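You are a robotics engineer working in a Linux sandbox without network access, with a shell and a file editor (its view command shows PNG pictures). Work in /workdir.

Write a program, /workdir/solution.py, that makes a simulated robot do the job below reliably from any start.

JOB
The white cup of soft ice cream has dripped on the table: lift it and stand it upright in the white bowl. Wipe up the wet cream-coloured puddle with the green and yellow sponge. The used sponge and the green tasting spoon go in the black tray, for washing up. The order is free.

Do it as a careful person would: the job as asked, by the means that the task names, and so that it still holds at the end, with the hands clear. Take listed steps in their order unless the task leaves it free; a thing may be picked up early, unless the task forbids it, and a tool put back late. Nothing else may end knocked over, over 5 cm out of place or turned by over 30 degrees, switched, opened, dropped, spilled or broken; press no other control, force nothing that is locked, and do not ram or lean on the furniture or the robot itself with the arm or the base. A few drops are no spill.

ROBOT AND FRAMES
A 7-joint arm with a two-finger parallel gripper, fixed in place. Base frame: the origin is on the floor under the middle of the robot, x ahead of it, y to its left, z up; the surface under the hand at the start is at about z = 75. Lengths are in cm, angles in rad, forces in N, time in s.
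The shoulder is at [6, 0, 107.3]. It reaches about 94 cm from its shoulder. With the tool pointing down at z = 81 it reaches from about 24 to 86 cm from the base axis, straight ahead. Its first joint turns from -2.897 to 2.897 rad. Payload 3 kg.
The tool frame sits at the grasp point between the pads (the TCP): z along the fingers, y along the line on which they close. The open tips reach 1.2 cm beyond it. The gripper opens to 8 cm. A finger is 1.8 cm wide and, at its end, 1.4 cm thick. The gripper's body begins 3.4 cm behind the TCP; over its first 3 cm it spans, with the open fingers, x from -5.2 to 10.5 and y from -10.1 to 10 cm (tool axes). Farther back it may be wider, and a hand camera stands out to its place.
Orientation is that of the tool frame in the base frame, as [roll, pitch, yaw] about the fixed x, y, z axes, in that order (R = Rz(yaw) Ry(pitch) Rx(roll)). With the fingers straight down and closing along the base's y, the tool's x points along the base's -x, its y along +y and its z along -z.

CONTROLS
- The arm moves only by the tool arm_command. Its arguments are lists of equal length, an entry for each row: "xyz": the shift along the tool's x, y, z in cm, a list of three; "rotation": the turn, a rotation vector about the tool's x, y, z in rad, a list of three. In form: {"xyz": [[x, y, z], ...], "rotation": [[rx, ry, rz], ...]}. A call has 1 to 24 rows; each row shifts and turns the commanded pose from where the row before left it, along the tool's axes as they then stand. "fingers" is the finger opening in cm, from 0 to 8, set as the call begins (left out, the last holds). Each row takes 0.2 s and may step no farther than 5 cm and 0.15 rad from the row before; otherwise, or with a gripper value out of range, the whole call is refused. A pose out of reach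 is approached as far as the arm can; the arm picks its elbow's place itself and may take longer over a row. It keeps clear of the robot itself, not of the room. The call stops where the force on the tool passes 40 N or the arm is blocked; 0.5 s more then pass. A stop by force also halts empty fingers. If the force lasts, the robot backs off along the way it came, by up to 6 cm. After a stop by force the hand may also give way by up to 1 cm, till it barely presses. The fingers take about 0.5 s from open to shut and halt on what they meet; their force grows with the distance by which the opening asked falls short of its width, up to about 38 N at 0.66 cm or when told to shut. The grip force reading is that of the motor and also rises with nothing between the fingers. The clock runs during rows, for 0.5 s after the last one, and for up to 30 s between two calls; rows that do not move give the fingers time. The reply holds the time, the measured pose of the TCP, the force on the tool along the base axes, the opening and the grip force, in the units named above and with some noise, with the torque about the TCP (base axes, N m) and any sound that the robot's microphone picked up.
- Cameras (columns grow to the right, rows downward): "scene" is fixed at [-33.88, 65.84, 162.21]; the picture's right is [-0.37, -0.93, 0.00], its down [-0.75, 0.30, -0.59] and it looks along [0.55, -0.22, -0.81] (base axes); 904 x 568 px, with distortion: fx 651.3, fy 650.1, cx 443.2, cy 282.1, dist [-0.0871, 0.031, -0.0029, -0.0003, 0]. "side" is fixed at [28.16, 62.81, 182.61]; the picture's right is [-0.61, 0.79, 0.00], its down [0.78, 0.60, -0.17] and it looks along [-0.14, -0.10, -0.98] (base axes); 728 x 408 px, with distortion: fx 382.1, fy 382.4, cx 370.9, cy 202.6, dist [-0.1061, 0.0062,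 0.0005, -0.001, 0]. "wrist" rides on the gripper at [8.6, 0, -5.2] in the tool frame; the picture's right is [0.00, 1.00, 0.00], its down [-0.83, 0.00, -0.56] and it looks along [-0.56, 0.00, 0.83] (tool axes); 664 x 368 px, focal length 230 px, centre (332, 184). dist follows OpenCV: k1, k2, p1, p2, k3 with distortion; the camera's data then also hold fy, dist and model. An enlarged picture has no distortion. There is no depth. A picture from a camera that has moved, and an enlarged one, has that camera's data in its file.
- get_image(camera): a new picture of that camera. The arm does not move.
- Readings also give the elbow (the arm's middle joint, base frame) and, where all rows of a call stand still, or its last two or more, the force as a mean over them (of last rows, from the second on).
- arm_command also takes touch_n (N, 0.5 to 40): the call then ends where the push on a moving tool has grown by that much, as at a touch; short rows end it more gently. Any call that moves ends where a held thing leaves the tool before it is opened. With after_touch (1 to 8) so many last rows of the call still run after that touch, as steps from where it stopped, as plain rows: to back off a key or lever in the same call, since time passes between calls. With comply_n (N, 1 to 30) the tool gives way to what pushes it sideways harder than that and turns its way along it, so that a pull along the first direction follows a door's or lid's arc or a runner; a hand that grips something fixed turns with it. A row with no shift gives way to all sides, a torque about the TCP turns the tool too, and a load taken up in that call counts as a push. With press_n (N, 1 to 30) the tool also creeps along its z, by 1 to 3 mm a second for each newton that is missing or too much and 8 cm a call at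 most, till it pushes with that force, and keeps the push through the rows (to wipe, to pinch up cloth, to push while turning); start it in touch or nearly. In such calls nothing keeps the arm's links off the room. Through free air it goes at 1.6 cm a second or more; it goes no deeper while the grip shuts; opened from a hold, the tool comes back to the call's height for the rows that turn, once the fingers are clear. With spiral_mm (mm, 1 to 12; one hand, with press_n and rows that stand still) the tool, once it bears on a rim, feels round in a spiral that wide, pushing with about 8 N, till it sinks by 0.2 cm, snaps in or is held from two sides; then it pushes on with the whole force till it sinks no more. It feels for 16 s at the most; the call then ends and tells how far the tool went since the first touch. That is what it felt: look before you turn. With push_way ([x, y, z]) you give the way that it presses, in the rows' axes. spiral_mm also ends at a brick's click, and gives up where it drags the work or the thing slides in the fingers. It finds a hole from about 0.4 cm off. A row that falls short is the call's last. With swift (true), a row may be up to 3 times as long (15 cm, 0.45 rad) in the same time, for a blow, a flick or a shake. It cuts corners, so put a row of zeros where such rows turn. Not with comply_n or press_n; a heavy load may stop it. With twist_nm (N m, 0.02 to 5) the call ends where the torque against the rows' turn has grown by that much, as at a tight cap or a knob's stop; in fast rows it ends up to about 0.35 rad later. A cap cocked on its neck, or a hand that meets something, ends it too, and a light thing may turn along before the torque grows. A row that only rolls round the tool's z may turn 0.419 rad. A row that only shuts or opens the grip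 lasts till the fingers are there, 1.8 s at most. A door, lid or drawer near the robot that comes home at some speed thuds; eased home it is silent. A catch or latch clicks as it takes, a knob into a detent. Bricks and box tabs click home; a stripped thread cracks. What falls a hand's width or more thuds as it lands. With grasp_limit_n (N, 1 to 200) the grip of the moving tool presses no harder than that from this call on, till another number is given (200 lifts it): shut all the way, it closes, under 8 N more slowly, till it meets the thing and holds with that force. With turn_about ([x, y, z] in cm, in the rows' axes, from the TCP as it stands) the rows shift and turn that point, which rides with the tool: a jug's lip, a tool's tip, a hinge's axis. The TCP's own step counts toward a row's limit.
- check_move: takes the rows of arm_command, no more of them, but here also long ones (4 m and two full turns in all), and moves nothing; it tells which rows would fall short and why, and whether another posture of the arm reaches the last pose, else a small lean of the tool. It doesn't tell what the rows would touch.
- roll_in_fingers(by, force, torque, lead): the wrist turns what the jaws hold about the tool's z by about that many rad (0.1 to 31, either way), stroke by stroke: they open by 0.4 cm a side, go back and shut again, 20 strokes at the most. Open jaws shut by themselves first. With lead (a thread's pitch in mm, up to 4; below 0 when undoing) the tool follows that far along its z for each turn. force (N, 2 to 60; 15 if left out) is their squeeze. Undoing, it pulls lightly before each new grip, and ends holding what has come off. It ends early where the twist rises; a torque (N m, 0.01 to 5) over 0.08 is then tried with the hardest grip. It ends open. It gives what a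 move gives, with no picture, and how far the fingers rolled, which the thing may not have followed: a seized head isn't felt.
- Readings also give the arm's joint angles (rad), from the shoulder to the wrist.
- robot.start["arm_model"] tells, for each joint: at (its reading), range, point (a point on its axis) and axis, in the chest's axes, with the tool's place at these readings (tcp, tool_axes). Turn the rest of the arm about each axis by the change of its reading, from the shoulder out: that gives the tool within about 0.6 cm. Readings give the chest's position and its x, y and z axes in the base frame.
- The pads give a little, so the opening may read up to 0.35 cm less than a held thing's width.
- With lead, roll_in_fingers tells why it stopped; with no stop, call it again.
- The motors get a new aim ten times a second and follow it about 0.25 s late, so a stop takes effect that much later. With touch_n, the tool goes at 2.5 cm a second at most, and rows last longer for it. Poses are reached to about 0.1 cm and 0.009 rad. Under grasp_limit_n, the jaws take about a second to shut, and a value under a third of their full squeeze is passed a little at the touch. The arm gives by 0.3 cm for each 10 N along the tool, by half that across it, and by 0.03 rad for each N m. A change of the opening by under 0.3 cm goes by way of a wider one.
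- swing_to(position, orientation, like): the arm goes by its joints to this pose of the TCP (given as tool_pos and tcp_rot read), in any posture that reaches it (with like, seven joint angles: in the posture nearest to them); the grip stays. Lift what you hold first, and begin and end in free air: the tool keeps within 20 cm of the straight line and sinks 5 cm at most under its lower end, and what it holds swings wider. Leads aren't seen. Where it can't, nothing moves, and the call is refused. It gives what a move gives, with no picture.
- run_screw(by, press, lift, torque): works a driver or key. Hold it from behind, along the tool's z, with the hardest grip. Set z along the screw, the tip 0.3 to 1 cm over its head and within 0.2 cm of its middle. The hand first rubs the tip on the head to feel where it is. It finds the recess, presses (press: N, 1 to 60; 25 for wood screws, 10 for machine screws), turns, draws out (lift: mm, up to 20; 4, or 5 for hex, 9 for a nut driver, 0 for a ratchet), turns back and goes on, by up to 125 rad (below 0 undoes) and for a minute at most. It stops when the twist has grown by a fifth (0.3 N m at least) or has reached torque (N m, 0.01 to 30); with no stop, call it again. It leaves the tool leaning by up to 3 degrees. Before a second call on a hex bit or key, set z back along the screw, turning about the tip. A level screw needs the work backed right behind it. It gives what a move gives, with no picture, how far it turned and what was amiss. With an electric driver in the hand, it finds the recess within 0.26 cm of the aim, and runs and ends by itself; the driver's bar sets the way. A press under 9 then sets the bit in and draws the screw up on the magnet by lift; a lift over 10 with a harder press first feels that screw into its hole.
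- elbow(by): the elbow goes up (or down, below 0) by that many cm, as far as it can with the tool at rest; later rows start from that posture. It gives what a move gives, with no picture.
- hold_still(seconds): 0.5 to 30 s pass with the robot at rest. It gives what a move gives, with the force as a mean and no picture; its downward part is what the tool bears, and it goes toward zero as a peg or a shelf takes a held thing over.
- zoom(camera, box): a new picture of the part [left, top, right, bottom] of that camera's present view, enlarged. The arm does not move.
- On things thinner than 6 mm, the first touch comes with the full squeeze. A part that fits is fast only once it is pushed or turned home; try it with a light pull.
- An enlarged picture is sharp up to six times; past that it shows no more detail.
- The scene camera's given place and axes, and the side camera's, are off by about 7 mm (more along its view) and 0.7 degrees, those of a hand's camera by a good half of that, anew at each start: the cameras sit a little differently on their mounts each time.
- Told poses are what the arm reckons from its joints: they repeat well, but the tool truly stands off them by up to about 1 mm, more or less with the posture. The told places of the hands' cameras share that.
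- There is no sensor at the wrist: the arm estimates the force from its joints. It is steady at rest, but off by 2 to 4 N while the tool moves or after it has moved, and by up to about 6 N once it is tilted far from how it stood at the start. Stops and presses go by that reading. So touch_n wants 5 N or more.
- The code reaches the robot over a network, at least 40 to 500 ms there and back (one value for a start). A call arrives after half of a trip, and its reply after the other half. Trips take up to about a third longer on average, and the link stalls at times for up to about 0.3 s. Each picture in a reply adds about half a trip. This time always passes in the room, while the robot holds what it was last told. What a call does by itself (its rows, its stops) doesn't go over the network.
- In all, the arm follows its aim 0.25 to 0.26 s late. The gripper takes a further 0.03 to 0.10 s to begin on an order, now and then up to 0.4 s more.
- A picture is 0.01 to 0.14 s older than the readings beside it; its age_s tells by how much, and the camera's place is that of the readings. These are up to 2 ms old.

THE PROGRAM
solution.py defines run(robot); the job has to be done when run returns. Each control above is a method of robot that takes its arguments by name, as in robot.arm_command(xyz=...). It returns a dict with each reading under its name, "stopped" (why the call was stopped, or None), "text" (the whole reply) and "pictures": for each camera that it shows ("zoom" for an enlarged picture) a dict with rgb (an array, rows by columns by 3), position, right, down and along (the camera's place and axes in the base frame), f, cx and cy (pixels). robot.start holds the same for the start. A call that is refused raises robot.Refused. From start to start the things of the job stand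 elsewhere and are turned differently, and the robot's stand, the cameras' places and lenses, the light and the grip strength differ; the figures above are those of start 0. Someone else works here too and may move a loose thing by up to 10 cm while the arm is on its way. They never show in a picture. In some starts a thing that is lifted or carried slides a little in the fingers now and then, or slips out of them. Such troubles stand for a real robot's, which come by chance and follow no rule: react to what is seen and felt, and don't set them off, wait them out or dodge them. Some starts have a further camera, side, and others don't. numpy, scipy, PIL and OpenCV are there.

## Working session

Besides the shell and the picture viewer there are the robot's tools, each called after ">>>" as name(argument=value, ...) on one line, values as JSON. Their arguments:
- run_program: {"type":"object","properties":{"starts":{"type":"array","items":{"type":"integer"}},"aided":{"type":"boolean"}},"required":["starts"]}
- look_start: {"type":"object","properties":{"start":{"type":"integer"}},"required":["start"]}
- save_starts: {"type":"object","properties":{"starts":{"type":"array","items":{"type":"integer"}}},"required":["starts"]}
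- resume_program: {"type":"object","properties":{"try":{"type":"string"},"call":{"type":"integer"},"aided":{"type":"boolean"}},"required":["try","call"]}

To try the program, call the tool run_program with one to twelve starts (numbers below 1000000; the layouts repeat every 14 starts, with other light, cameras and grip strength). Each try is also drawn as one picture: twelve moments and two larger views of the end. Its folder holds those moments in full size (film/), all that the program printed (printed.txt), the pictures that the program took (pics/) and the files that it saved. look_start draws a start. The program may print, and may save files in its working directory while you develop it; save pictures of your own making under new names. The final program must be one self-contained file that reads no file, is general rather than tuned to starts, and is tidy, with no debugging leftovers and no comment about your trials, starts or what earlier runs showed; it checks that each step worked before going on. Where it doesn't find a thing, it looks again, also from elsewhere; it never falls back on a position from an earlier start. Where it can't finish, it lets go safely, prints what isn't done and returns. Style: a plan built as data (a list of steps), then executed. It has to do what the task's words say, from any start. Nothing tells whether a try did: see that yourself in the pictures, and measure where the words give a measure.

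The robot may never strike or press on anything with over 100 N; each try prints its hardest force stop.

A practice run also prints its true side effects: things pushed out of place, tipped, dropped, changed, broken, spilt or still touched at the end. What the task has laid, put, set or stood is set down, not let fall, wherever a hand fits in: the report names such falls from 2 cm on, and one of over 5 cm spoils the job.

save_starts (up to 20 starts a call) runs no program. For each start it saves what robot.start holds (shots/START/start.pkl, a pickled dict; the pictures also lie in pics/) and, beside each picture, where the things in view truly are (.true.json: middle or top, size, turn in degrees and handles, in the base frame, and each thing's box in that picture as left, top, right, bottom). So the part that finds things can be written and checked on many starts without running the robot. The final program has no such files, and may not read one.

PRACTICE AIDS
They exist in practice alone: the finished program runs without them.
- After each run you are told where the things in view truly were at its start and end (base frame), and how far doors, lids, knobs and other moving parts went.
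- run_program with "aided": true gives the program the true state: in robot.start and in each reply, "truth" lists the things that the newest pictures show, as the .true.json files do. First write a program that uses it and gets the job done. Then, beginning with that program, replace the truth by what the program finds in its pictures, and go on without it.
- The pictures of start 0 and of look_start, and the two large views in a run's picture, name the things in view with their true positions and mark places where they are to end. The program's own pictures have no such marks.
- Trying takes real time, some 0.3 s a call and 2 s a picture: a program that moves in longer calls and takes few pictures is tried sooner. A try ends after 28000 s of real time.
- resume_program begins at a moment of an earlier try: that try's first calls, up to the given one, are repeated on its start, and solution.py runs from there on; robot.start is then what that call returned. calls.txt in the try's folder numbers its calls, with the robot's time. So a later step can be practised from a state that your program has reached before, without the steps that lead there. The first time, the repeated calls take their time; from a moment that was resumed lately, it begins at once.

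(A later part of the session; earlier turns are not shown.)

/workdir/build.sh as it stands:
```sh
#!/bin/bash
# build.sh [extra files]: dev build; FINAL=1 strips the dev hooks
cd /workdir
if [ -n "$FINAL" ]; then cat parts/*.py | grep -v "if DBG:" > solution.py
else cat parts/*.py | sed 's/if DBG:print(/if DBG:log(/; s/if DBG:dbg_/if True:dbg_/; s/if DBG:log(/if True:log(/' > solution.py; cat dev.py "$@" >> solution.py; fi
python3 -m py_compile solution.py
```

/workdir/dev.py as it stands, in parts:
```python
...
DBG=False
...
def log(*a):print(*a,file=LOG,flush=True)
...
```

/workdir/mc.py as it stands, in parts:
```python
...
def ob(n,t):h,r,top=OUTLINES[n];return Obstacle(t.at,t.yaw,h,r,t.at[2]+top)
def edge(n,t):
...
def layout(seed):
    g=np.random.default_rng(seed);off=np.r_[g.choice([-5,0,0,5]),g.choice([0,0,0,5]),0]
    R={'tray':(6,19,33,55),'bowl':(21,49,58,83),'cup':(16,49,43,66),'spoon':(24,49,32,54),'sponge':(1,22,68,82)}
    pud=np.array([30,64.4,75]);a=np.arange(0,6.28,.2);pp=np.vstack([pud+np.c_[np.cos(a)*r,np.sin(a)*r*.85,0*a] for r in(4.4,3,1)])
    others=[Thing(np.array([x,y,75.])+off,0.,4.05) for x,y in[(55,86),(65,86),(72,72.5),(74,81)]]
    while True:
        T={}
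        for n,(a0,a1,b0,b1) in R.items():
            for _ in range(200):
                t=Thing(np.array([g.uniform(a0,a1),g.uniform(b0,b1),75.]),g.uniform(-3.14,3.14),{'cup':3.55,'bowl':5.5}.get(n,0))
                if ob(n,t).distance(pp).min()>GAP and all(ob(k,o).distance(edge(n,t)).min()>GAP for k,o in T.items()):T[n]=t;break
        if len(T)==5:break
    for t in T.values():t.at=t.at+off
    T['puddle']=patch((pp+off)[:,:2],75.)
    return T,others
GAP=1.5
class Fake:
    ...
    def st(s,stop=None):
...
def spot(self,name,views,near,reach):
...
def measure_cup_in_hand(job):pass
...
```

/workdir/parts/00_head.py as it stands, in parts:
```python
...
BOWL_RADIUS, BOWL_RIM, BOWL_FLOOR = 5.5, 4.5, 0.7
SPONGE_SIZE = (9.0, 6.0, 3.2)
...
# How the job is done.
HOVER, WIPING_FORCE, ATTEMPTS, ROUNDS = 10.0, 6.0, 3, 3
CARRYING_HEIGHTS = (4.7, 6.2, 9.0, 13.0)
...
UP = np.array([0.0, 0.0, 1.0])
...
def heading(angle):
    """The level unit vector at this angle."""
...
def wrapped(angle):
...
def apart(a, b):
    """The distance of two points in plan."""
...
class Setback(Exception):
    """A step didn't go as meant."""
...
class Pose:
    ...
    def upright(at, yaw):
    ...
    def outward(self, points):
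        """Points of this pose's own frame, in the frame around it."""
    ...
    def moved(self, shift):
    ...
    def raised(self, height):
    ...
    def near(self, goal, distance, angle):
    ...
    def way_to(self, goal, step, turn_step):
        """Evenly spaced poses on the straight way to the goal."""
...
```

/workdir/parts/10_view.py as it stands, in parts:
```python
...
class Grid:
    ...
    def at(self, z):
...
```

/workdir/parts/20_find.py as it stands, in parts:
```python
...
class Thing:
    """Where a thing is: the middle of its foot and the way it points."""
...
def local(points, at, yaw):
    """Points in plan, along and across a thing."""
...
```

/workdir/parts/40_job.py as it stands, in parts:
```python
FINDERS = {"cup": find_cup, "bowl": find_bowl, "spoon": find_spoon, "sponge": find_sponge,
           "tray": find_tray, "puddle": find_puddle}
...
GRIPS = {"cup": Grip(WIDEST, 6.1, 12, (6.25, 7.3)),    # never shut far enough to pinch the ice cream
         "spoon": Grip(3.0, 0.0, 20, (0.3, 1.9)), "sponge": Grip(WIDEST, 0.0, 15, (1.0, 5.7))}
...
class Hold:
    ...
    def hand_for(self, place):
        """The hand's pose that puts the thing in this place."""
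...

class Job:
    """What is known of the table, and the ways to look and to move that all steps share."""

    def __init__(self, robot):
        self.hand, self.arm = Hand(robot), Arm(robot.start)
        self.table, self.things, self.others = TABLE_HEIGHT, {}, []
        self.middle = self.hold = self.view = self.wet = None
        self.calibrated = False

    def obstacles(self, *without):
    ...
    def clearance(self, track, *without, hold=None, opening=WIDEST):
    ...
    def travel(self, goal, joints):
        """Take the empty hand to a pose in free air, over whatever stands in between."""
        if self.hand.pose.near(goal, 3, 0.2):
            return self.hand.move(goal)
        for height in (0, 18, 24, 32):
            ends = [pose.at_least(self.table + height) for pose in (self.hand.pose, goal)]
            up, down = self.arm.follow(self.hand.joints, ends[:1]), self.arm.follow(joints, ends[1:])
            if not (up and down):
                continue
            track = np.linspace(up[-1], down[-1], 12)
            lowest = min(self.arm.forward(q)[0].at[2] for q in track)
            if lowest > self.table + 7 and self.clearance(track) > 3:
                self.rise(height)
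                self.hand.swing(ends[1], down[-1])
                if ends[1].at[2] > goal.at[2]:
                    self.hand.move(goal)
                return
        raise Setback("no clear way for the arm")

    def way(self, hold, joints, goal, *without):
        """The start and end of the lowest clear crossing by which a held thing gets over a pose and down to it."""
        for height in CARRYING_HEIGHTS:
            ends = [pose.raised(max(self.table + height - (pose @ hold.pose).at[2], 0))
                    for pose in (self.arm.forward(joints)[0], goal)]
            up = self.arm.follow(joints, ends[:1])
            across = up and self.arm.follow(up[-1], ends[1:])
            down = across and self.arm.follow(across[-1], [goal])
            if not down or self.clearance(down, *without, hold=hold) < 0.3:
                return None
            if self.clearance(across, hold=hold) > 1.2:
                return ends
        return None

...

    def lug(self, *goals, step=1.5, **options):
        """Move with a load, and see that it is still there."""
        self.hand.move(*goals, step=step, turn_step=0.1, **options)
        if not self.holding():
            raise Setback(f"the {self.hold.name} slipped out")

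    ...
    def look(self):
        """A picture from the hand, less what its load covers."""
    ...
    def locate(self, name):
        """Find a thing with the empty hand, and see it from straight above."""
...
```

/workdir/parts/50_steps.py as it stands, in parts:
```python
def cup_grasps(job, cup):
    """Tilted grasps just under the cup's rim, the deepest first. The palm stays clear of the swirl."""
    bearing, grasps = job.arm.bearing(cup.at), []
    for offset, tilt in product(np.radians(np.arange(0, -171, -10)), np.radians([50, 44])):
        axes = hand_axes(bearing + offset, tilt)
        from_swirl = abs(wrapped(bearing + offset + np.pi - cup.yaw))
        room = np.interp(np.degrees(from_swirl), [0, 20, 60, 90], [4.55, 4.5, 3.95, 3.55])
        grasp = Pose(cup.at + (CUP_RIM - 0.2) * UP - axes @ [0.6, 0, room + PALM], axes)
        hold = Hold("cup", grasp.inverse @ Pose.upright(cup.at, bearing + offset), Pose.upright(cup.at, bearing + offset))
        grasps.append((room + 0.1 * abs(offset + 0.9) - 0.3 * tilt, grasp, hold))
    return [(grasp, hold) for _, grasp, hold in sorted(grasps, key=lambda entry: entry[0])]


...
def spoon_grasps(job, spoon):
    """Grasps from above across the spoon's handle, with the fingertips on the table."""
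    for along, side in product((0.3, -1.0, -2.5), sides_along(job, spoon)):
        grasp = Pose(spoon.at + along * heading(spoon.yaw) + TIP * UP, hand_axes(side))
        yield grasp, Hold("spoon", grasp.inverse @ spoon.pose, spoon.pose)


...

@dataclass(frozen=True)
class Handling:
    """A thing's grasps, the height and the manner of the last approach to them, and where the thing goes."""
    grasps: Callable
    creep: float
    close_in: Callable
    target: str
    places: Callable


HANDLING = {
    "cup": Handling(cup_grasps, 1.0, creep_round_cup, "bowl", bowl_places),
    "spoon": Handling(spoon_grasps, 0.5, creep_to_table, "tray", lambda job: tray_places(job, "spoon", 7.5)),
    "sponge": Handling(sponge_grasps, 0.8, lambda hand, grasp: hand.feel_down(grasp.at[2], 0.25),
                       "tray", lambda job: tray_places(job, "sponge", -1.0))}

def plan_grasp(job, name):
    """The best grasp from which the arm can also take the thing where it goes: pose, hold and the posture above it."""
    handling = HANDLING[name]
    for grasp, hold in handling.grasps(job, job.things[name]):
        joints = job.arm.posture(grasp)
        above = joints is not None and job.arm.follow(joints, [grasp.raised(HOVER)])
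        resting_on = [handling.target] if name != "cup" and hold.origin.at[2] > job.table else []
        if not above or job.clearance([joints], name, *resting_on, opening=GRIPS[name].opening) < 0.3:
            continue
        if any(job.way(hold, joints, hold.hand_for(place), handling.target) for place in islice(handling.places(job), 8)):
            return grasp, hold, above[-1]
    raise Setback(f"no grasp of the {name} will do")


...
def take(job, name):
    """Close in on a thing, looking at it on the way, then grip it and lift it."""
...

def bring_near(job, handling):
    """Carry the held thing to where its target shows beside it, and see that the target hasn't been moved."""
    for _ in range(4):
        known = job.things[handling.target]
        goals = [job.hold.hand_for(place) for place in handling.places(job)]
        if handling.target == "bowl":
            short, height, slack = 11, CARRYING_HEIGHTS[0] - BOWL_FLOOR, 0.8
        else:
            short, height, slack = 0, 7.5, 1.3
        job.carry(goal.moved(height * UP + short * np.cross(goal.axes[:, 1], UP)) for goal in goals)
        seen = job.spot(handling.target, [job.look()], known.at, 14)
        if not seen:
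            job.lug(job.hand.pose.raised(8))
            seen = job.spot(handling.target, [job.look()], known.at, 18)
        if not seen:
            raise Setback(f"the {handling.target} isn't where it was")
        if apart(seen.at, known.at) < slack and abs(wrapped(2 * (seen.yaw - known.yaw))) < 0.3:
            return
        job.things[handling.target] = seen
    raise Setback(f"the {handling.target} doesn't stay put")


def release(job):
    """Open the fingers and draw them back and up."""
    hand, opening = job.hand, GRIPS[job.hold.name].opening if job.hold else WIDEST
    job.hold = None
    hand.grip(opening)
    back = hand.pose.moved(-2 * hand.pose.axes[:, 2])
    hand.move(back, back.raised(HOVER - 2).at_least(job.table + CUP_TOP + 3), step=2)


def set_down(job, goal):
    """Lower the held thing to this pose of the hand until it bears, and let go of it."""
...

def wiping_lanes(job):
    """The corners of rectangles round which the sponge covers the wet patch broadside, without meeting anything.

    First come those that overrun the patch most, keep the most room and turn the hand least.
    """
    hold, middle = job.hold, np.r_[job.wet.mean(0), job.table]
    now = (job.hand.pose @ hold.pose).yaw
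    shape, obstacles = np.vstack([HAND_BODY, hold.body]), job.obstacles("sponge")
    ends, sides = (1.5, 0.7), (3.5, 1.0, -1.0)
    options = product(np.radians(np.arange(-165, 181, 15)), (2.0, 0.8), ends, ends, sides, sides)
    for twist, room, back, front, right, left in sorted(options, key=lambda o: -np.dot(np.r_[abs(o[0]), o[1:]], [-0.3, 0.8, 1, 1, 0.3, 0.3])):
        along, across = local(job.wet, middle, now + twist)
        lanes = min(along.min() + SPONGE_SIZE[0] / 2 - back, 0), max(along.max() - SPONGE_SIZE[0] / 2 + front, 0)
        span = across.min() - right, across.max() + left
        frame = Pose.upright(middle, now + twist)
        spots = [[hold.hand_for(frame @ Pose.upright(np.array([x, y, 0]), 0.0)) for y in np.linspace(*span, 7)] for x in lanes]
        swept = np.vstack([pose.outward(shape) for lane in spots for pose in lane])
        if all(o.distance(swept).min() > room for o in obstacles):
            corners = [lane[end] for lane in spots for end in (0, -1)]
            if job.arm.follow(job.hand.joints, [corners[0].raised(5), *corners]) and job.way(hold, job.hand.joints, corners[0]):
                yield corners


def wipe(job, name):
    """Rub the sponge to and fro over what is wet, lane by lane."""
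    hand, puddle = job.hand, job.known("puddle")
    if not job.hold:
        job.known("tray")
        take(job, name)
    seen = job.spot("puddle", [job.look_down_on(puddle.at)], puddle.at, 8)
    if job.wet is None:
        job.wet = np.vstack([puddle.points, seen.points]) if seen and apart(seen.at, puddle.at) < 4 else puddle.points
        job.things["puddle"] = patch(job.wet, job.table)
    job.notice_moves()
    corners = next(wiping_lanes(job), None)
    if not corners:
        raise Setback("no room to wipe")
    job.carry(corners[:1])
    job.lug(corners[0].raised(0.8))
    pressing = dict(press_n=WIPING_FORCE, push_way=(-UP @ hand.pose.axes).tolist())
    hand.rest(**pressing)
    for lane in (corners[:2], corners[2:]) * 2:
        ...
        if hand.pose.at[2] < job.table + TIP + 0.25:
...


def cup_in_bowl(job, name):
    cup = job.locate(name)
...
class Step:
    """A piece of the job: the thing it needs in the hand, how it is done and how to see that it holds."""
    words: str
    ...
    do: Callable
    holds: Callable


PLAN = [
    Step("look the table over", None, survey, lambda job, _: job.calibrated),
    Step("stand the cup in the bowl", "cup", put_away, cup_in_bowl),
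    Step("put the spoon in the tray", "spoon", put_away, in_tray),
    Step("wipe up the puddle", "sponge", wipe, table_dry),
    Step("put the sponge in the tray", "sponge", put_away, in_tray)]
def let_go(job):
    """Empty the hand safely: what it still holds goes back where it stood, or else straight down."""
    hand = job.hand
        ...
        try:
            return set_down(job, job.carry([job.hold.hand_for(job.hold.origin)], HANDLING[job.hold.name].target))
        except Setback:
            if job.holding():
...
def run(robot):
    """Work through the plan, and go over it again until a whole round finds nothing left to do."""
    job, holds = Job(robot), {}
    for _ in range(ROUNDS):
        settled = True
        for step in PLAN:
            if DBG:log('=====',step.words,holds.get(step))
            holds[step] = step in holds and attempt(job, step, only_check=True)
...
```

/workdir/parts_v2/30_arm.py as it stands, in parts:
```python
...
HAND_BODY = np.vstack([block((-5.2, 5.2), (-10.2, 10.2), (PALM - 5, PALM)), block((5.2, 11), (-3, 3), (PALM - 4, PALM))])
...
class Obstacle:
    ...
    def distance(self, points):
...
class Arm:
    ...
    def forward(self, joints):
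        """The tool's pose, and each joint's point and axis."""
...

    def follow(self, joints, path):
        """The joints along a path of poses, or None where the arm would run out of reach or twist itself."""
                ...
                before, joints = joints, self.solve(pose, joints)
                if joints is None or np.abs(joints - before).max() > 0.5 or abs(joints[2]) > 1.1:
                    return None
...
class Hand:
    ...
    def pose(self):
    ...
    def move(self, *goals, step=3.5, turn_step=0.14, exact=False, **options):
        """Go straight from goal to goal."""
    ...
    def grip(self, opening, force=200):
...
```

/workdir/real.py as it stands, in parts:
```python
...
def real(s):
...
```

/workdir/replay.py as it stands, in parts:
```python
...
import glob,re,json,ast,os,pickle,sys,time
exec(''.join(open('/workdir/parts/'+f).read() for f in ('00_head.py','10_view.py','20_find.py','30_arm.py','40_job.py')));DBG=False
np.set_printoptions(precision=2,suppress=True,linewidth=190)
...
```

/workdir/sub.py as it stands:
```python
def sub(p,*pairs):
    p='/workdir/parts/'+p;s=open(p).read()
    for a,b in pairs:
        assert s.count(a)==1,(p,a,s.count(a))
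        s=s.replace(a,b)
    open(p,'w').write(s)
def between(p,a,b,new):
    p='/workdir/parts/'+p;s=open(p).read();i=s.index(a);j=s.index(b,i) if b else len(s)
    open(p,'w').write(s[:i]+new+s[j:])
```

```bash
cd /workdir && cat > dbg_mc.py <<'EOF'
import mc,sys,numpy as np
np.set_printoptions(precision=2,suppress=True,linewidth=190)
import traceback
class S(Exception):
    def __init__(s,m):
        super().__init__(m);f=sys._getframe(1);st=[]
        while f and len(st)<5:st.append(f.f_code.co_name);f=f.f_back
        R=mc.ROB;print('  !!',m,st,'at',R.arm.forward(R.q)[0].at,'q',R.q,{k:(v.at if hasattr(v,'at') else v) for k,v in sys._getframe(1).f_locals.items() if k in('goal','joints','up','down')} if 'arm' in m else '')
        S.n+=1
        if S.n>=3:raise SystemExit
mc.Setback=S
for seed in map(int,sys.argv[1:]):
    S.n=0;T,mc.OTH=mc.layout(seed);print(seed,' '.join(f"{n}({t.at[0]:.0f},{t.at[1]:.0f},{np.degrees(t.yaw):.0f})" for n,t in T.items()));mc.ROB=mc.Fake(T)
    try:mc.run(mc.ROB)
    except SystemExit:pass
EOF
python3 dbg_mc.py 44 88 176 75 168 173 0 32 111 188 | grep -v ^Setback | cut -c1-420
```

```text
44 tray(9,42,169) bowl(26,79,-121) cup(48,52,158) spoon(29,36,124) sponge(3,76,-107) puddle(30,64,0)
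  !! no clear way for the arm ['travel', 'look_down_on', 'locate', 'cup_in_bowl', 'attempt'] at [23.87 78.19 92.06] q [ 2.2   1.25 -1.11  1.47  0.76  0.45 -2.58] {'goal': array([21.96, 77.32, 94.85]), 'joints': array([ 1.43,  0.73,  0.  ,  1.42, -0.73,  0.73, -1.75]), 'up': None, 'down': [array([ 1.42,  0.7 ,  0.01,  1.41, -0.71,  0.76, -1.78]), array([ 1.42,  0.67,  0.02,  1.4 , -0.69,  0.8 , -1.81]), array([ 1.41, 
  !! no clear way for the arm ['travel', 'look_down_on', 'locate', 'put_away', 'attempt'] at [23.87 78.19 92.06] q [ 2.2   1.25 -1.11  1.47  0.76  0.45 -2.58] {'goal': array([21.95, 77.33, 94.85]), 'joints': array([ 1.43,  0.73,  0.  ,  1.42, -0.73,  0.73, -1.75]), 'up': None, 'down': [array([ 1.42,  0.7 ,  0.01,  1.41, -0.71,  0.76, -1.78]), array([ 1.42,  0.67,  0.02,  1.4 , -0.69,  0.8 , -1.81]), array([ 1.41,  0.
  !! no clear way for the arm ['travel', 'look_down_on', 'locate', 'put_away', 'attempt'] at [23.87 78.19 92.06] q [ 2.2   1.25 -1.11  1.47  0.76  0.45 -2.58] {'goal': array([21.95, 77.33, 94.85]), 'joints': array([ 1.43,  0.73,  0.  ,  1.42, -0.73,  0.73, -1.75]), 'up': None, 'down': [array([ 1.42,  0.7 ,  0.01,  1.41, -0.71,  0.76, -1.78]), array([ 1.42,  0.67,  0.02,  1.4 , -0.69,  0.8 , -1.81]), array([ 1.41,  0.
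88 tray(15,48,68) bowl(27,79,-81) cup(46,56,168) spoon(32,39,140) sponge(1,81,-114) puddle(30,64,0)
  !! no clear way for the arm ['travel', 'look_down_on', 'locate', 'cup_in_bowl', 'attempt'] at [25.14 78.2  92.13] q [ 2.17  1.24 -1.09  1.46  0.72  0.45 -2.55] {'goal': array([23.26, 77.39, 94.85]), 'joints': array([ 1.41,  0.75,  0.  ,  1.4 , -0.72,  0.73, -1.76]), 'up': None, 'down': [array([ 1.41,  0.71,  0.01,  1.39, -0.7 ,  0.77, -1.79]), array([ 1.4 ,  0.68,  0.02,  1.38, -0.69,  0.8 , -1.82]), array([ 1.4 , 
  !! no clear way for the arm ['travel', 'look_down_on', 'locate', 'put_away', 'attempt'] at [25.14 78.2  92.13] q [ 2.17  1.24 -1.09  1.46  0.72  0.45 -2.55] {'goal': array([23.26, 77.4 , 94.85]), 'joints': array([ 1.41,  0.75,  0.  ,  1.4 , -0.72,  0.73, -1.76]), 'up': None, 'down': [array([ 1.41,  0.71,  0.01,  1.39, -0.7 ,  0.77, -1.79]), array([ 1.4 ,  0.68,  0.02,  1.38, -0.69,  0.8 , -1.82]), array([ 1.4 ,  0.
  !! no clear way for the arm ['travel', 'look_down_on', 'locate', 'put_away', 'attempt'] at [25.14 78.2  92.13] q [ 2.17  1.24 -1.09  1.46  0.72  0.45 -2.55] {'goal': array([23.26, 77.4 , 94.85]), 'joints': array([ 1.41,  0.75,  0.  ,  1.4 , -0.72,  0.73, -1.76]), 'up': None, 'down': [array([ 1.41,  0.71,  0.01,  1.39, -0.7 ,  0.77, -1.79]), array([ 1.4 ,  0.68,  0.02,  1.38, -0.69,  0.8 , -1.82]), array([ 1.4 ,  0.
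176 tray(3,58,133) bowl(39,72,115) cup(15,70,169) spoon(36,44,11) sponge(-3,82,-174) puddle(25,69,0)
  !! no clear way for the arm ['travel', 'look_down_on', 'locate', 'cup_in_bowl', 'attempt'] at [37.28 71.16 91.9 ] q [ 2.06  1.17 -1.07  1.6   0.71  0.38 -2.58] {'goal': array([35.09, 70.59, 94.85]), 'joints': array([ 1.24,  0.65,  0.  ,  1.56, -0.77,  0.69, -1.7 ]), 'up': None, 'down': [array([ 1.23,  0.62,  0.01,  1.55, -0.75,  0.72, -1.73]), array([ 1.23,  0.58,  0.02,  1.54, -0.73,  0.75, -1.76]), array([ 1.22, 
  !! no clear way for the arm ['travel', 'look_down_on', 'locate', 'put_away', 'attempt'] at [37.28 71.16 91.9 ] q [ 2.06  1.17 -1.07  1.6   0.71  0.38 -2.58] {'goal': array([35.09, 70.6 , 94.85]), 'joints': array([ 1.24,  0.65,  0.  ,  1.56, -0.77,  0.69, -1.7 ]), 'up': None, 'down': [array([ 1.23,  0.62,  0.01,  1.55, -0.75,  0.72, -1.73]), array([ 1.23,  0.58,  0.02,  1.54, -0.73,  0.76, -1.76]), array([ 1.22,  0.
  !! no clear way for the arm ['travel', 'look_down_on', 'locate', 'put_away', 'attempt'] at [37.28 71.16 91.9 ] q [ 2.06  1.17 -1.07  1.6   0.71  0.38 -2.58] {'goal': array([35.09, 70.6 , 94.85]), 'joints': array([ 1.24,  0.65,  0.  ,  1.56, -0.77,  0.69, -1.7 ]), 'up': None, 'down': [array([ 1.23,  0.62,  0.01,  1.55, -0.75,  0.72, -1.73]), array([ 1.23,  0.58,  0.02,  1.54, -0.73,  0.76, -1.76]), array([ 1.22,  0.
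75 tray(8,48,66) bowl(47,77,154) cup(47,63,-175) spoon(34,50,-172) sponge(4,82,178) puddle(30,64,0)
  !! no clear way for the arm ['travel', 'look_down_on', 'locate', 'cup_in_bowl', 'attempt'] at [45.07 75.5  92.02] q [ 1.8   1.29 -1.01  1.29  0.74  0.29 -2.71] {'goal': array([43.12, 75.63, 94.85]), 'joints': array([ 1.18,  0.95,  0.  ,  1.05, -0.63,  0.85, -1.88]), 'up': None, 'down': [array([ 1.18,  0.92,  0.01,  1.04, -0.62,  0.88, -1.9 ]), array([ 1.18,  0.9 ,  0.02,  1.02, -0.61,  0.92, -1.93]), array([ 1.18, 
  !! no clear way for the arm ['travel', 'look_down_on', 'locate', 'put_away', 'attempt'] at [45.07 75.5  92.02] q [ 1.8   1.29 -1.01  1.29  0.74  0.29 -2.71] {'goal': array([43.13, 75.64, 94.85]), 'joints': array([ 1.18,  0.95,  0.  ,  1.05, -0.63,  0.85, -1.88]), 'up': None, 'down': [array([ 1.18,  0.92,  0.01,  1.04, -0.62,  0.88, -1.9 ]), array([ 1.18,  0.9 ,  0.02,  1.02, -0.61,  0.92, -1.93]), array([ 1.18,  0.
  !! no clear way for the arm ['travel', 'look_down_on', 'locate', 'put_away', 'attempt'] at [45.07 75.5  92.02] q [ 1.8   1.29 -1.01  1.29  0.74  0.29 -2.71] {'goal': array([43.13, 75.64, 94.85]), 'joints': array([ 1.18,  0.95,  0.  ,  1.05, -0.63,  0.85, -1.88]), 'up': None, 'down': [array([ 1.18,  0.92,  0.01,  1.04, -0.62,  0.88, -1.9 ]), array([ 1.18,  0.9 ,  0.02,  1.02, -0.61,  0.92, -1.93]), array([ 1.18,  0.
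168 tray(7,51,110) bowl(45,78,-166) cup(17,65,179) spoon(47,33,118) sponge(16,75,92) puddle(30,64,0)
  !! no clear way for the arm ['travel', 'look_down_on', 'locate', 'cup_in_bowl', 'attempt'] at [42.77 77.28 91.99] q [ 1.79  1.34 -1.09  1.13  0.65  0.58 -2.45] {'goal': array([40.64, 76.81, 94.85]), 'joints': array([ 1.22,  0.95,  0.  ,  1.05, -0.63,  0.85, -1.88]), 'up': None, 'down': [array([ 1.21,  0.92,  0.01,  1.04, -0.62,  0.88, -1.9 ]), array([ 1.21,  0.9 ,  0.02,  1.02, -0.61,  0.92, -1.93]), array([ 1.21, 
  !! no clear way for the arm ['travel', 'look_down_on', 'locate', 'put_away', 'attempt'] at [42.77 77.28 91.99] q [ 1.79  1.34 -1.09  1.13  0.65  0.58 -2.45] {'goal': array([40.64, 76.82, 94.85]), 'joints': array([ 1.22,  0.95,  0.  ,  1.05, -0.63,  0.85, -1.88]), 'up': None, 'down': [array([ 1.21,  0.92,  0.01,  1.04, -0.62,  0.88, -1.9 ]), array([ 1.21,  0.9 ,  0.02,  1.02, -0.61,  0.92, -1.93]), array([ 1.21,  0.
  !! no clear way for the arm ['travel', 'look_down_on', 'locate', 'put_away', 'attempt'] at [42.77 77.28 91.99] q [ 1.79  1.34 -1.09  1.13  0.65  0.58 -2.45] {'goal': array([40.64, 76.82, 94.85]), 'joints': array([ 1.22,  0.95,  0.  ,  1.05, -0.63,  0.85, -1.88]), 'up': None, 'down': [array([ 1.21,  0.92,  0.01,  1.04, -0.62,  0.88, -1.9 ]), array([ 1.21,  0.9 ,  0.02,  1.02, -0.61,  0.92, -1.93]), array([ 1.21,  0.
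173 tray(18,39,-3) bowl(32,80,161) cup(52,64,139) spoon(44,33,1) sponge(21,73,59) puddle(35,64,0)
  !! no clear way for the arm ['travel', 'look_down_on', 'locate', 'cup_in_bowl', 'attempt'] at [30.75 78.86 91.7 ] q [ 2.02  1.22 -0.97  1.43  0.74  0.22 -2.75] {'goal': array([28.53, 78.39, 94.85]), 'joints': array([ 1.35,  0.83,  0.  ,  1.26, -0.68,  0.78, -1.81]), 'up': None, 'down': [array([ 1.35,  0.8 ,  0.01,  1.25, -0.67,  0.81, -1.84]), array([ 1.35,  0.77,  0.02,  1.24, -0.65,  0.85, -1.86]), array([ 1.35, 
  !! no clear way for the arm ['travel', 'look_down_on', 'locate', 'put_away', 'attempt'] at [30.75 78.86 91.7 ] q [ 2.02  1.22 -0.97  1.43  0.74  0.22 -2.75] {'goal': array([28.53, 78.41, 94.85]), 'joints': array([ 1.35,  0.83,  0.  ,  1.26, -0.68,  0.78, -1.81]), 'up': None, 'down': [array([ 1.35,  0.8 ,  0.01,  1.25, -0.67,  0.81, -1.84]), array([ 1.35,  0.77,  0.02,  1.24, -0.65,  0.85, -1.86]), array([ 1.35,  0.
  !! no clear way for the arm ['travel', 'look_down_on', 'locate', 'put_away', 'attempt'] at [30.75 78.86 91.7 ] q [ 2.02  1.22 -0.97  1.43  0.74  0.22 -2.75] {'goal': array([28.53, 78.41, 94.85]), 'joints': array([ 1.35,  0.83,  0.  ,  1.26, -0.68,  0.78, -1.81]), 'up': None, 'down': [array([ 1.35,  0.8 ,  0.01,  1.25, -0.67,  0.81, -1.84]), array([ 1.35,  0.77,  0.02,  1.24, -0.65,  0.85, -1.86]), array([ 1.35,  0.
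0 tray(15,34,-174) bowl(49,81,38) cup(45,56,157) spoon(49,32,129) sponge(7,78,-117) puddle(35,64,0)
  !! no clear way for the cup ['carry', 'put_away', 'attempt', '<genexpr>', 'run'] at [37.98 76.44 86.65] q [ 1.9   1.36 -1.05  1.26  0.59  0.5  -2.32] 
  !! no clear way for the cup ['carry', 'put_away', 'attempt', '<genexpr>', 'run'] at [37.98 76.44 86.65] q [ 1.9   1.36 -1.05  1.26  0.59  0.5  -2.32] 
  !! no clear way for the cup ['carry', 'put_away', 'attempt', '<genexpr>', 'run'] at [37.98 76.44 86.65] q [ 1.9   1.36 -1.05  1.26  0.59  0.5  -2.32] 
32 tray(18,41,-64) bowl(45,82,168) cup(31,55,36) spoon(52,41,18) sponge(15,70,-165) puddle(35,64,0)
  !! no clear way for the cup ['carry', 'put_away', 'attempt', '<genexpr>', 'run'] at [34.76 77.53 86.49] q [ 1.21  0.99  0.11  1.24 -1.32  0.71 -1.34] 
  !! no clear way for the cup ['carry', 'put_away', 'attempt', '<genexpr>', 'run'] at [34.76 77.53 86.49] q [ 1.21  0.99  0.11  1.24 -1.32  0.71 -1.34] 
  !! no clear way for the cup ['carry', 'put_away', 'attempt', '<genexpr>', 'run'] at [34.76 77.53 86.49] q [ 1.21  0.99  0.11  1.24 -1.32  0.71 -1.34] 
111 tray(8,44,57) bowl(42,61,107) cup(48,49,-109) spoon(32,48,-151) sponge(10,74,158) puddle(30,64,0)
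  !! fell short ['move', 'release', 'set_down', 'put_away', 'attempt'] at [ 7.65 43.29 85.25] q [ 2.3   0.15 -0.72  2.62  0.24  0.42  1.94] 
  !! fell short ['move', 'release', 'let_go', 'attempt', '<genexpr>'] at [ 7.65 43.29 86.25] q [ 2.32  0.11 -0.76  2.62  0.17  0.45  1.99] 
The job is done.
188 tray(15,51,40) bowl(41,69,66) cup(49,58,-33) spoon(30,32,-84) sponge(16,73,-24) puddle(30,64,0)
  !! fell short ['move', 'release', 'set_down', 'put_away', 'attempt'] at [14.6  50.75 87.02] q [ 2.16  0.33 -0.73  2.34  0.39  0.6   1.99] 
  !! fell short ['move', 'release', 'let_go', 'attempt', '<genexpr>'] at [14.6  50.75 87.02] q [ 2.16  0.33 -0.73  2.34  0.39  0.6   1.99] 
The job is done.
```

```bash
cd /workdir && cp -r parts parts_v3 && cat > e1.py <<'EOF'
from sub import *
sub('00_head.py',("HOVER, WIPING_FORCE, ATTEMPTS, ROUNDS = 10.0, 6.0, 3, 3","HOVER, WIPING_FORCE, ATTEMPTS, ROUNDS = 10.0, 6.0, 3, 4"))
sub('30_arm.py',
("def follow(self, joints, path):","def follow(self, joints, path, most_twist=1.1):"),
("abs(joints[2]) > 1.1:","abs(joints[2]) > most_twist:"))
sub('40_job.py',
("up, down = self.arm.follow(self.hand.joints, ends[:1]), self.arm.follow(joints, ends[1:])",
 "up, down = self.arm.follow(self.hand.joints, ends[:1], np.pi), self.arm.follow(joints, ends[1:])"),
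('''class Job:
''','''@dataclass
class Way:
    """How a held thing gets over a goal of the hand: the start and end of the crossing, and the joints at its end."""
    goal: Pose
    ends: list
    joints: np.ndarray


class Job:
'''))
between('40_job.py','    def way(self, hold, joints, goal, *without):','    def lug(self','''    def way(self, hold, joints, goals, *without):
        """The lowest clear crossing to the first of these hand poses that a held thing can get down to, or None."""
        start = self.arm.forward(joints)[0]
        for goal in goals:
            for height in CARRYING_HEIGHTS:
                ends = [pose.raised(max(self.table + height - (pose @ hold.pose).at[2], 0)) for pose in (start, goal)]
                up = self.arm.follow(joints, ends[:1], np.pi)
                across = up and self.arm.follow(up[-1], ends[1:], max(1.1, abs(up[-1][2])))
                down = across and self.arm.follow(across[-1], [goal], np.pi)
                if not down or self.clearance(down, *without, hold=hold) < 0.3:
                    break
                if self.clearance(across, hold=hold) > 1.2:
                    return Way(goal, ends, across[-1])
        return None

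    def carry(self, goals, *without):
        """Bring the held thing over the first of these hand poses that it can get down to; returns that pose."""
        way = self.way(self.hold, self.hand.joints, goals, *without)
        if not way:
            raise Setback(f"no clear way for the {self.hold.name}")
        for end in way.ends:
            if not self.hand.pose.near(end, 0.4, 0.03):
                self.lug(end)
        return way.goal

''')
sub('50_steps.py',
("np.radians([50, 44])):","np.radians([50, 44, 56])):"),
("room + 0.1 * abs(offset + 0.9) - 0.3 * tilt,","room + 0.1 * abs(offset + 0.9) + 0.5 * abs(tilt - 0.86),"),
('''def plan_grasp(job, name):''','''def goals_for(job, hold):
    """The hand's poses that set a held thing down where it goes."""
    return (hold.hand_for(place) for place in HANDLING[hold.name].places(job))


def viewpoints(job, hold):
    """The hand's poses from which the place where a held thing goes shows beside it."""
    short, height = (11, CARRYING_HEIGHTS[0] - BOWL_FLOOR) if hold.name == "cup" else (0, 7.5)
    return (goal.moved(height * UP + short * np.cross(goal.axes[:, 1], UP)) for goal in goals_for(job, hold))


def plan_grasp(job, name):'''),
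('''        if any(job.way(hold, joints, hold.hand_for(place), handling.target) for place in islice(handling.places(job), 8)):
''','''        near = job.way(hold, joints, islice(viewpoints(job, hold), 8))
        if near and job.way(hold, near.joints, islice(goals_for(job, hold), 8), handling.target):
'''))
between('50_steps.py','def bring_near(job, handling):','def release(job):','''def bring_near(job, target):
    """Carry the held thing to where its target shows beside it, and see that the target hasn't been moved."""
    slack = 0.8 if target == "bowl" else 1.3
    for _ in range(4):
        known = job.things[target]
        job.carry(viewpoints(job, job.hold))
        seen = job.spot(target, [job.look()], known.at, 14)
        if not seen:
            job.lug(job.hand.pose.raised(8))
            seen = job.spot(target, [job.look()], known.at, 18)
        if not seen:
            raise Setback(f"the {target} isn't where it was")
        if apart(seen.at, known.at) < slack and abs(wrapped(2 * (seen.yaw - known.yaw))) < 0.3:
            return
        job.things[target] = seen
    raise Setback(f"the {target} doesn't stay put")


''')
between('50_steps.py','    handling = HANDLING[name]\n    if not job.hold:','def wiping_lanes','''    target = HANDLING[name].target
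    if not job.hold:
        job.locate(target)
        take(job, name)
    bring_near(job, target)
    if name == "cup":
        measure_cup_in_hand(job)
    set_down(job, job.carry(goals_for(job, job.hold), target))


''')
between('50_steps.py','def wiping_lanes(job):','def wipe(job, name):','''def wiping_lanes(job, hold, joints, wet):
    """The corners of a rectangle round which the sponge covers the wet points without meeting anything, or None.

    The best is the one that overruns them most, keeps the most room and turns the hand least.
    """
    middle, now = np.r_[wet.mean(0), job.table], (job.arm.forward(joints)[0] @ hold.pose).yaw
    shape, obstacles = np.vstack([HAND_BODY, hold.body]), job.obstacles("sponge")
    ends, sides, weights = (1.5, 0.7), (3.5, 1.0, -1.0), [0.3, -0.8, -1, -1, -0.3, -0.3]
    options = product(np.radians(np.arange(-165, 181, 15)), (2.0, 0.8), ends, ends, sides, sides)
    for twist, room, back, front, right, left in sorted(options, key=lambda option: np.abs(option[0]) * weights[0]
                                                        + np.dot(option[1:], weights[1:])):
        along, across = local(wet, middle, now + twist)
        lanes = min(along.min() + SPONGE_SIZE[0] / 2 - back, 0), max(along.max() - SPONGE_SIZE[0] / 2 + front, 0)
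        span = np.linspace(across.min() - right, across.max() + left, 7)
        frame = Pose.upright(middle, now + twist)
        spots = [[hold.hand_for(frame.moved(frame.axes @ [x, y, 0])) for y in span] for x in lanes]
        swept = np.vstack([pose.outward(shape) for lane in spots for pose in lane])
        if all(obstacle.distance(swept).min() > room for obstacle in obstacles):
            corners = [lane[end] for lane in spots for end in (0, -1)]
            way = job.way(hold, joints, corners[:1])
            if way and job.arm.follow(way.joints, corners):
                return corners
    return None


''')
sub('50_steps.py',
('''    ends, sides, weights = (1.5, 0.7), (3.5, 1.0, -1.0), [0.3, -0.8, -1, -1, -0.3, -0.3]
    options = product(np.radians(np.arange(-165, 181, 15)), (2.0, 0.8), ends, ends, sides, sides)
    for twist, room, back, front, right, left in sorted(options, key=lambda option: np.abs(option[0]) * weights[0]
                                                        + np.dot(option[1:], weights[1:])):
''','''    ends, sides = (1.5, 0.7), (3.5, 1.0, -1.0)
    options = sorted(product(np.radians(np.arange(-165, 181, 15)), (2.0, 0.8), ends, ends, sides, sides),
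                     key=lambda option: 0.3 * abs(option[0]) - np.dot(option[1:], [0.8, 1, 1, 0.3, 0.3]))
    for twist, room, back, front, right, left in options:
'''),
("corners = next(wiping_lanes(job), None)","corners = wiping_lanes(job, job.hold, hand.joints, job.wet)"),
('''def cup_in_bowl(job, name):''','''def cup_would_hinder(job):
    """Whether the cup, once in the bowl, would leave no room to take the spoon or the sponge, or to wipe."""
    present = job.things
    if set(present) != set(FINDERS):
        return False
    job.things = {**present, "cup": Thing(present["bowl"].at + BOWL_FLOOR * UP)}
    try:
        plan_grasp(job, "spoon")
        _, hold, joints = plan_grasp(job, "sponge")
        return not wiping_lanes(job, hold, joints, present["puddle"].points)
    except Setback:
        return True
    finally:
        job.things = present


def cup_in_bowl(job, name):'''),
('''    """A piece of the job: the thing it needs in the hand, how it is done and how to see that it holds."""''',
'''    """A piece of the job: the thing it takes, how it is done, how to see that it holds, and why it may have to wait."""'''),
('''    holds: Callable
''','''    holds: Callable
    waits: Callable = None
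'''),
('put_away, cup_in_bowl),','put_away, cup_in_bowl, waits=cup_would_hinder),'),
('''    for _ in range(ROUNDS):
        settled = True
        for step in PLAN:
''','''    for later in range(ROUNDS):
        settled = True
        for step in PLAN:
            if not later and step.waits and step.waits(job):
                if DBG:log('POSTPONED')
                continue
'''))
EOF
python3 e1.py && ./build.sh && python3 - <<'EOF'
s=open('/workdir/mc.py').read()
s=s.replace("GAP=1.5","GAP=2.5").replace("if ob(n,t).distance(pp).min()>GAP and","if apart(t.at+off,[6,0])<{'bowl':91,'sponge':83}.get(n,99) and ob(n,t).distance(pp).min()>GAP and")
open('/workdir/mc.py','w').write(s)
EOF
export OMP_NUM_THREADS=1 OPENBLAS_NUM_THREADS=1; cat > mc.sh <<'EOF'
export OMP_NUM_THREADS=1 OPENBLAS_NUM_THREADS=1
A=$1; N=$2
(timeout 560 python3 mc.py $A $((A+N)) > v/mc_a.txt & timeout 560 python3 mc.py $((A+N)) $((A+2*N)) > v/mc_b.txt; wait); cat v/mc_a.txt v/mc_b.txt > v/mc.txt; echo total $(wc -l < v/mc.txt) clean $(grep -c ' ok$' v/mc.txt) failed $(grep -c 'Not done\|CRASH' v/mc.txt); grep -v ' ok$' v/mc.txt | sed "s/Setback in '[^']*': //g" | cut -c1-330; echo; grep ' ok$' v/mc.txt | grep '(-\|(0\.[0-2]'
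EOF
bash mc.sh 0 150
```

```text
total 300 clean 293 failed 2
78 2s (1.1, 'rows', 'spoon', 'sponge') (["no grasp of the spoon will do", 'Not done: put the spoon in the tray'], 'tray(18,44,121) bowl(45,64,77) cup(47,46,-24) spoon(36,52,-34) sponge(8,80,152) puddle(30,64,0)')
111 1s (0.4, 'rows', 'bowl', 'cup') (["fell short", 'The job is done.'], 'tray(8,44,57) bowl(42,61,107) cup(48,49,-109) spoon(32,48,-151) sponge(10,74,158) puddle(30,64,0)')
113 2s (1.1, 'rows', 'sponge', 'spoon') (["no grasp of the spoon will do", 'The job is done.'], 'tray(8,36,40) bowl(34,83,-1) cup(43,61,-105) spoon(47,51,-114) sponge(22,79,-106) puddle(30,64,0)')
119 3s (1.2, 'rows', 'bowl', 'sponge') (["no grasp of the spoon will do", 'Not done: put the spoon in the tray'], 'tray(16,56,-128) bowl(42,64,23) cup(38,49,179) spoon(48,56,-132) sponge(6,82,40) puddle(30,69,0)')
120 2s (2.0, 'rows', 'spoon', None) (["fell short", 'The job is done.'], 'tray(7,44,55) bowl(45,66,-119) cup(30,53,142) spoon(43,45,-138) sponge(2,75,-39) puddle(30,69,0)')
231 2s (0.8, 'rows', 'spoon', 'sponge') (["no grasp of the spoon will do", 'The job is done.'], 'tray(12,36,-33) bowl(20,81,-112) cup(40,62,48) spoon(33,51,154) sponge(8,75,-23) puddle(25,64,0)')
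244 2s (0.9, 'rows', 'bowl', 'sponge') (["fell short", 'The job is done.'], 'tray(17,40,56) bowl(47,67,-35) cup(47,53,-79) spoon(40,36,143) sponge(24,71,-173) puddle(35,64,0)')
```

```bash
cd /workdir && cat > e1.py <<'EOF'
from sub import *
sub('50_steps.py',("product((0.3, -1.0, -2.5), sides_along","product((0.3, -1.0, 1.4, -2.5, -3.8), sides_along"))
EOF
python3 e1.py && ./build.sh && cat > mc_real.py <<'EOF'
import mc,real,sys,io,contextlib,numpy as np
from mc import *
moved=int(sys.argv[1]);n=0;bad=0;post=0
for s in range(14):
  for k in (range(int(sys.argv[2]),int(sys.argv[3])) if moved else [0]):
    T=real.real(s);g=np.random.default_rng(s*100+k);off=np.r_[np.array(real.PUD[s])-[30,64.4],0];what=''
    if moved:
        what=['cup','cup','sponge','spoon','bowl','tray'][k%6]
        for _ in range(300):
            t=Thing(T[what].at+g.uniform(4,10)*heading(g.uniform(0,7)),T[what].yaw+g.uniform(-.5,.5),T[what].radius)
            if apart(t.at,[6,0])<{'bowl':91,'sponge':83}.get(what,99) and apart(t.at,[6,0])>33 and all(ob(a,o).distance(edge(what,t)).min()>1.5 for a,o in T.items() if a not in(what,'puddle')) and ob(what,t).distance(np.c_[T['puddle'].points,75+0*T['puddle'].points[:,0]]).min()>0:T[what]=t;break
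    mc.OTH=[Thing(np.array([x,y,75.])+off,0.,4.05) for x,y in[(55,86),(65,86),(72,72.5),(74,81)]];mc.ROB=R=Fake(T);out=io.StringIO()
    d=' '.join(f"{n}({t.at[0]:.0f},{t.at[1]:.0f},{np.degrees(t.yaw):.0f})" for n,t in T.items())
    j=Job(R);j.things=dict(T);j.others=mc.OTH;h=cup_would_hinder(j);post+=h
    with contextlib.redirect_stdout(out):mc.run(R)
    L=[l.split("': ")[-1] for l in dict.fromkeys(out.getvalue().strip().split('\n'))];n+=1;bad+='Not done' in L[-1]
    if not moved or len(L)>1:print(s,k,what,'hinder',h,R.low,L,d if len(L)>1 else '',flush=True)
print(n,'failed',bad,'postponed',post)
EOF
export OMP_NUM_THREADS=1 OPENBLAS_NUM_THREADS=1; python3 mc_real.py 0; (timeout 500 python3 mc_real.py 1 0 12 > v/a.txt & timeout 500 python3 mc_real.py 1 12 24 > v/b.txt; wait); cat v/a.txt v/b.txt | cut -c1-330
```

```text
0 0  hinder False (2.0, 'rows', 'spoon', None) ['The job is done.'] 
1 0  hinder False (2.0, 'rows', 'spoon', None) ['The job is done.'] 
2 0  hinder False (1.5, 'rows', 'sponge', 'spoon') ['The job is done.'] 
3 0  hinder False (2.0, 'rows', 'spoon', None) ['The job is done.'] 
4 0  hinder False (2.0, 'rows', 'spoon', None) ['The job is done.'] 
5 0  hinder False (1.5, 'rows', 'sponge', 'spoon') ['The job is done.'] 
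6 0  hinder False (1.9, 'rows', 'spoon', None) ['The job is done.'] 
7 0  hinder False (1.4, 'rows', 'cup', 'sponge') ['The job is done.'] 
8 0  hinder False (0.4, 'rows', 'bowl', 'cup') ['The job is done.'] 
9 0  hinder False (0.8, 'rows', 'bowl', None) ['The job is done.'] 
10 0  hinder False (2.0, 'rows', 'spoon', None) ['The job is done.'] 
11 0  hinder False (1.4, 'rows', 'bowl', 'sponge') ['The job is done.'] 
12 0  hinder False (2.0, 'rows', 'spoon', None) ['The job is done.'] 
13 0  hinder False (2.0, 'rows', 'spoon', None) ['The job is done.'] 
14 failed 0 postponed 0
1 11 tray hinder True (1.1, 'rows', 'sponge', 'spoon') ['no grasp of the spoon will do', 'no room to wipe', 'Not done: wipe up the puddle'] cup(40,50,-95) bowl(38,83,26) spoon(47,50,-95) tray(15,52,14) sponge(4,75,49) puddle(30,64,0)
3 5 tray hinder False (1.8, 'rows', 'spoon', None) ['fell short', 'The job is done.'] cup(48,45,-162) bowl(48,61,170) spoon(26,38,-52) tray(8,33,257) sponge(17,80,180) puddle(30,64,0)
8 4 bowl hinder True (0.4, 'rows', 'bowl', 'cup') ['no room to wipe', 'Not done: wipe up the puddle'] cup(42,64,-348) bowl(32,75,-103) spoon(45,48,-63) tray(19,39,24) sponge(21,79,169) puddle(30,64,0)
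9 10 bowl hinder True (-4.4, 'rows', 'bowl', 'sponge') ['no room to wipe', 'no grasp of the sponge will do', 'no grasp of the sponge will do', 'no grasp of the cup will do', 'Not done: stand the cup in the bowl; wipe up the puddle; put the sponge in the tray'] cup(43,64,7) bowl(24,73,68) spoon(43,48,-35) tray(12,35,145) sponge(6
168 failed 3 postponed 4
4 22 bowl hinder True (1.1, 'rows', 'sponge', 'spoon') ['no grasp of the spoon will do', 'no room to wipe', 'Not done: wipe up the puddle'] cup(34,49,-89) bowl(33,74,-33) spoon(44,52,-54) tray(9,53,-1) sponge(10,76,146) puddle(30,64,0)
9 14 sponge hinder True (1.5, 'rows', 'cup', 'spoon') ['no grasp of the sponge will do', 'no grasp of the sponge will do', 'Not done: wipe up the puddle; put the sponge in the tray'] cup(43,64,7) bowl(23,78,95) spoon(43,48,-35) tray(12,35,145) sponge(12,75,117) puddle(30,64,0)
9 16 bowl hinder True (1.5, 'rows', 'cup', 'spoon') ['no grasp of the sponge will do', 'no grasp of the sponge will do', 'Not done: wipe up the puddle; put the sponge in the tray'] cup(43,64,7) bowl(19,75,111) spoon(43,48,-35) tray(12,35,145) sponge(6,82,141) puddle(30,64,0)
168 failed 3 postponed 4
```

```bash
cd /workdir && cat > e1.py <<'EOF'
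from sub import *
sub('50_steps.py',
('''    """Empty the hand safely: what it still holds goes back where it stood, or else straight down."""''',
 '''    """Empty the hand safely: what it still holds goes back where it stood, or where it belongs, or straight down."""'''),
("""            return set_down(job, job.carry([job.hold.hand_for(job.hold.origin)], HANDLING[job.hold.name].target))
""","""            goals = [job.hold.hand_for(job.hold.origin), *goals_for(job, job.hold)]
            return set_down(job, job.carry(goals, HANDLING[job.hold.name].target))
"""))
EOF
python3 e1.py && cat > inj.py <<'EOF'

# dev-only fault injection
PLAN[1]=Step(PLAN[1].words,"cup",put_away,cup_in_bowl,lambda job:True)
_lug=Job.lug;COUNT={}
def lug(self,*goals,**o):
    n=self.hold.name;far=apart(goals[-1].at,self.hand.pose.at)>12 and 'press_n' not in o
    if far:
        COUNT[n]=COUNT.get(n,0)+1
        frac={('spoon',1):.45,('spoon',2):.9,('sponge',1):.6,('sponge',3):.8}.get((n,COUNT[n]))
        if frac:
            p=self.hand.pose.way_to(goals[-1],1,.05);self.hand.move(p[int(len(p)*frac)],step=1.5)
            log('INJECT drop',n);self.hand.grip(GRIPS[n].opening);self.hand.grip(GRIPS[n].shut,GRIPS[n].force)
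            raise Setback('injected drop')
    _lug(self,*goals,**o)
Job.lug=lug
EOF
./build.sh inj.py
```

```text
(no output)
```

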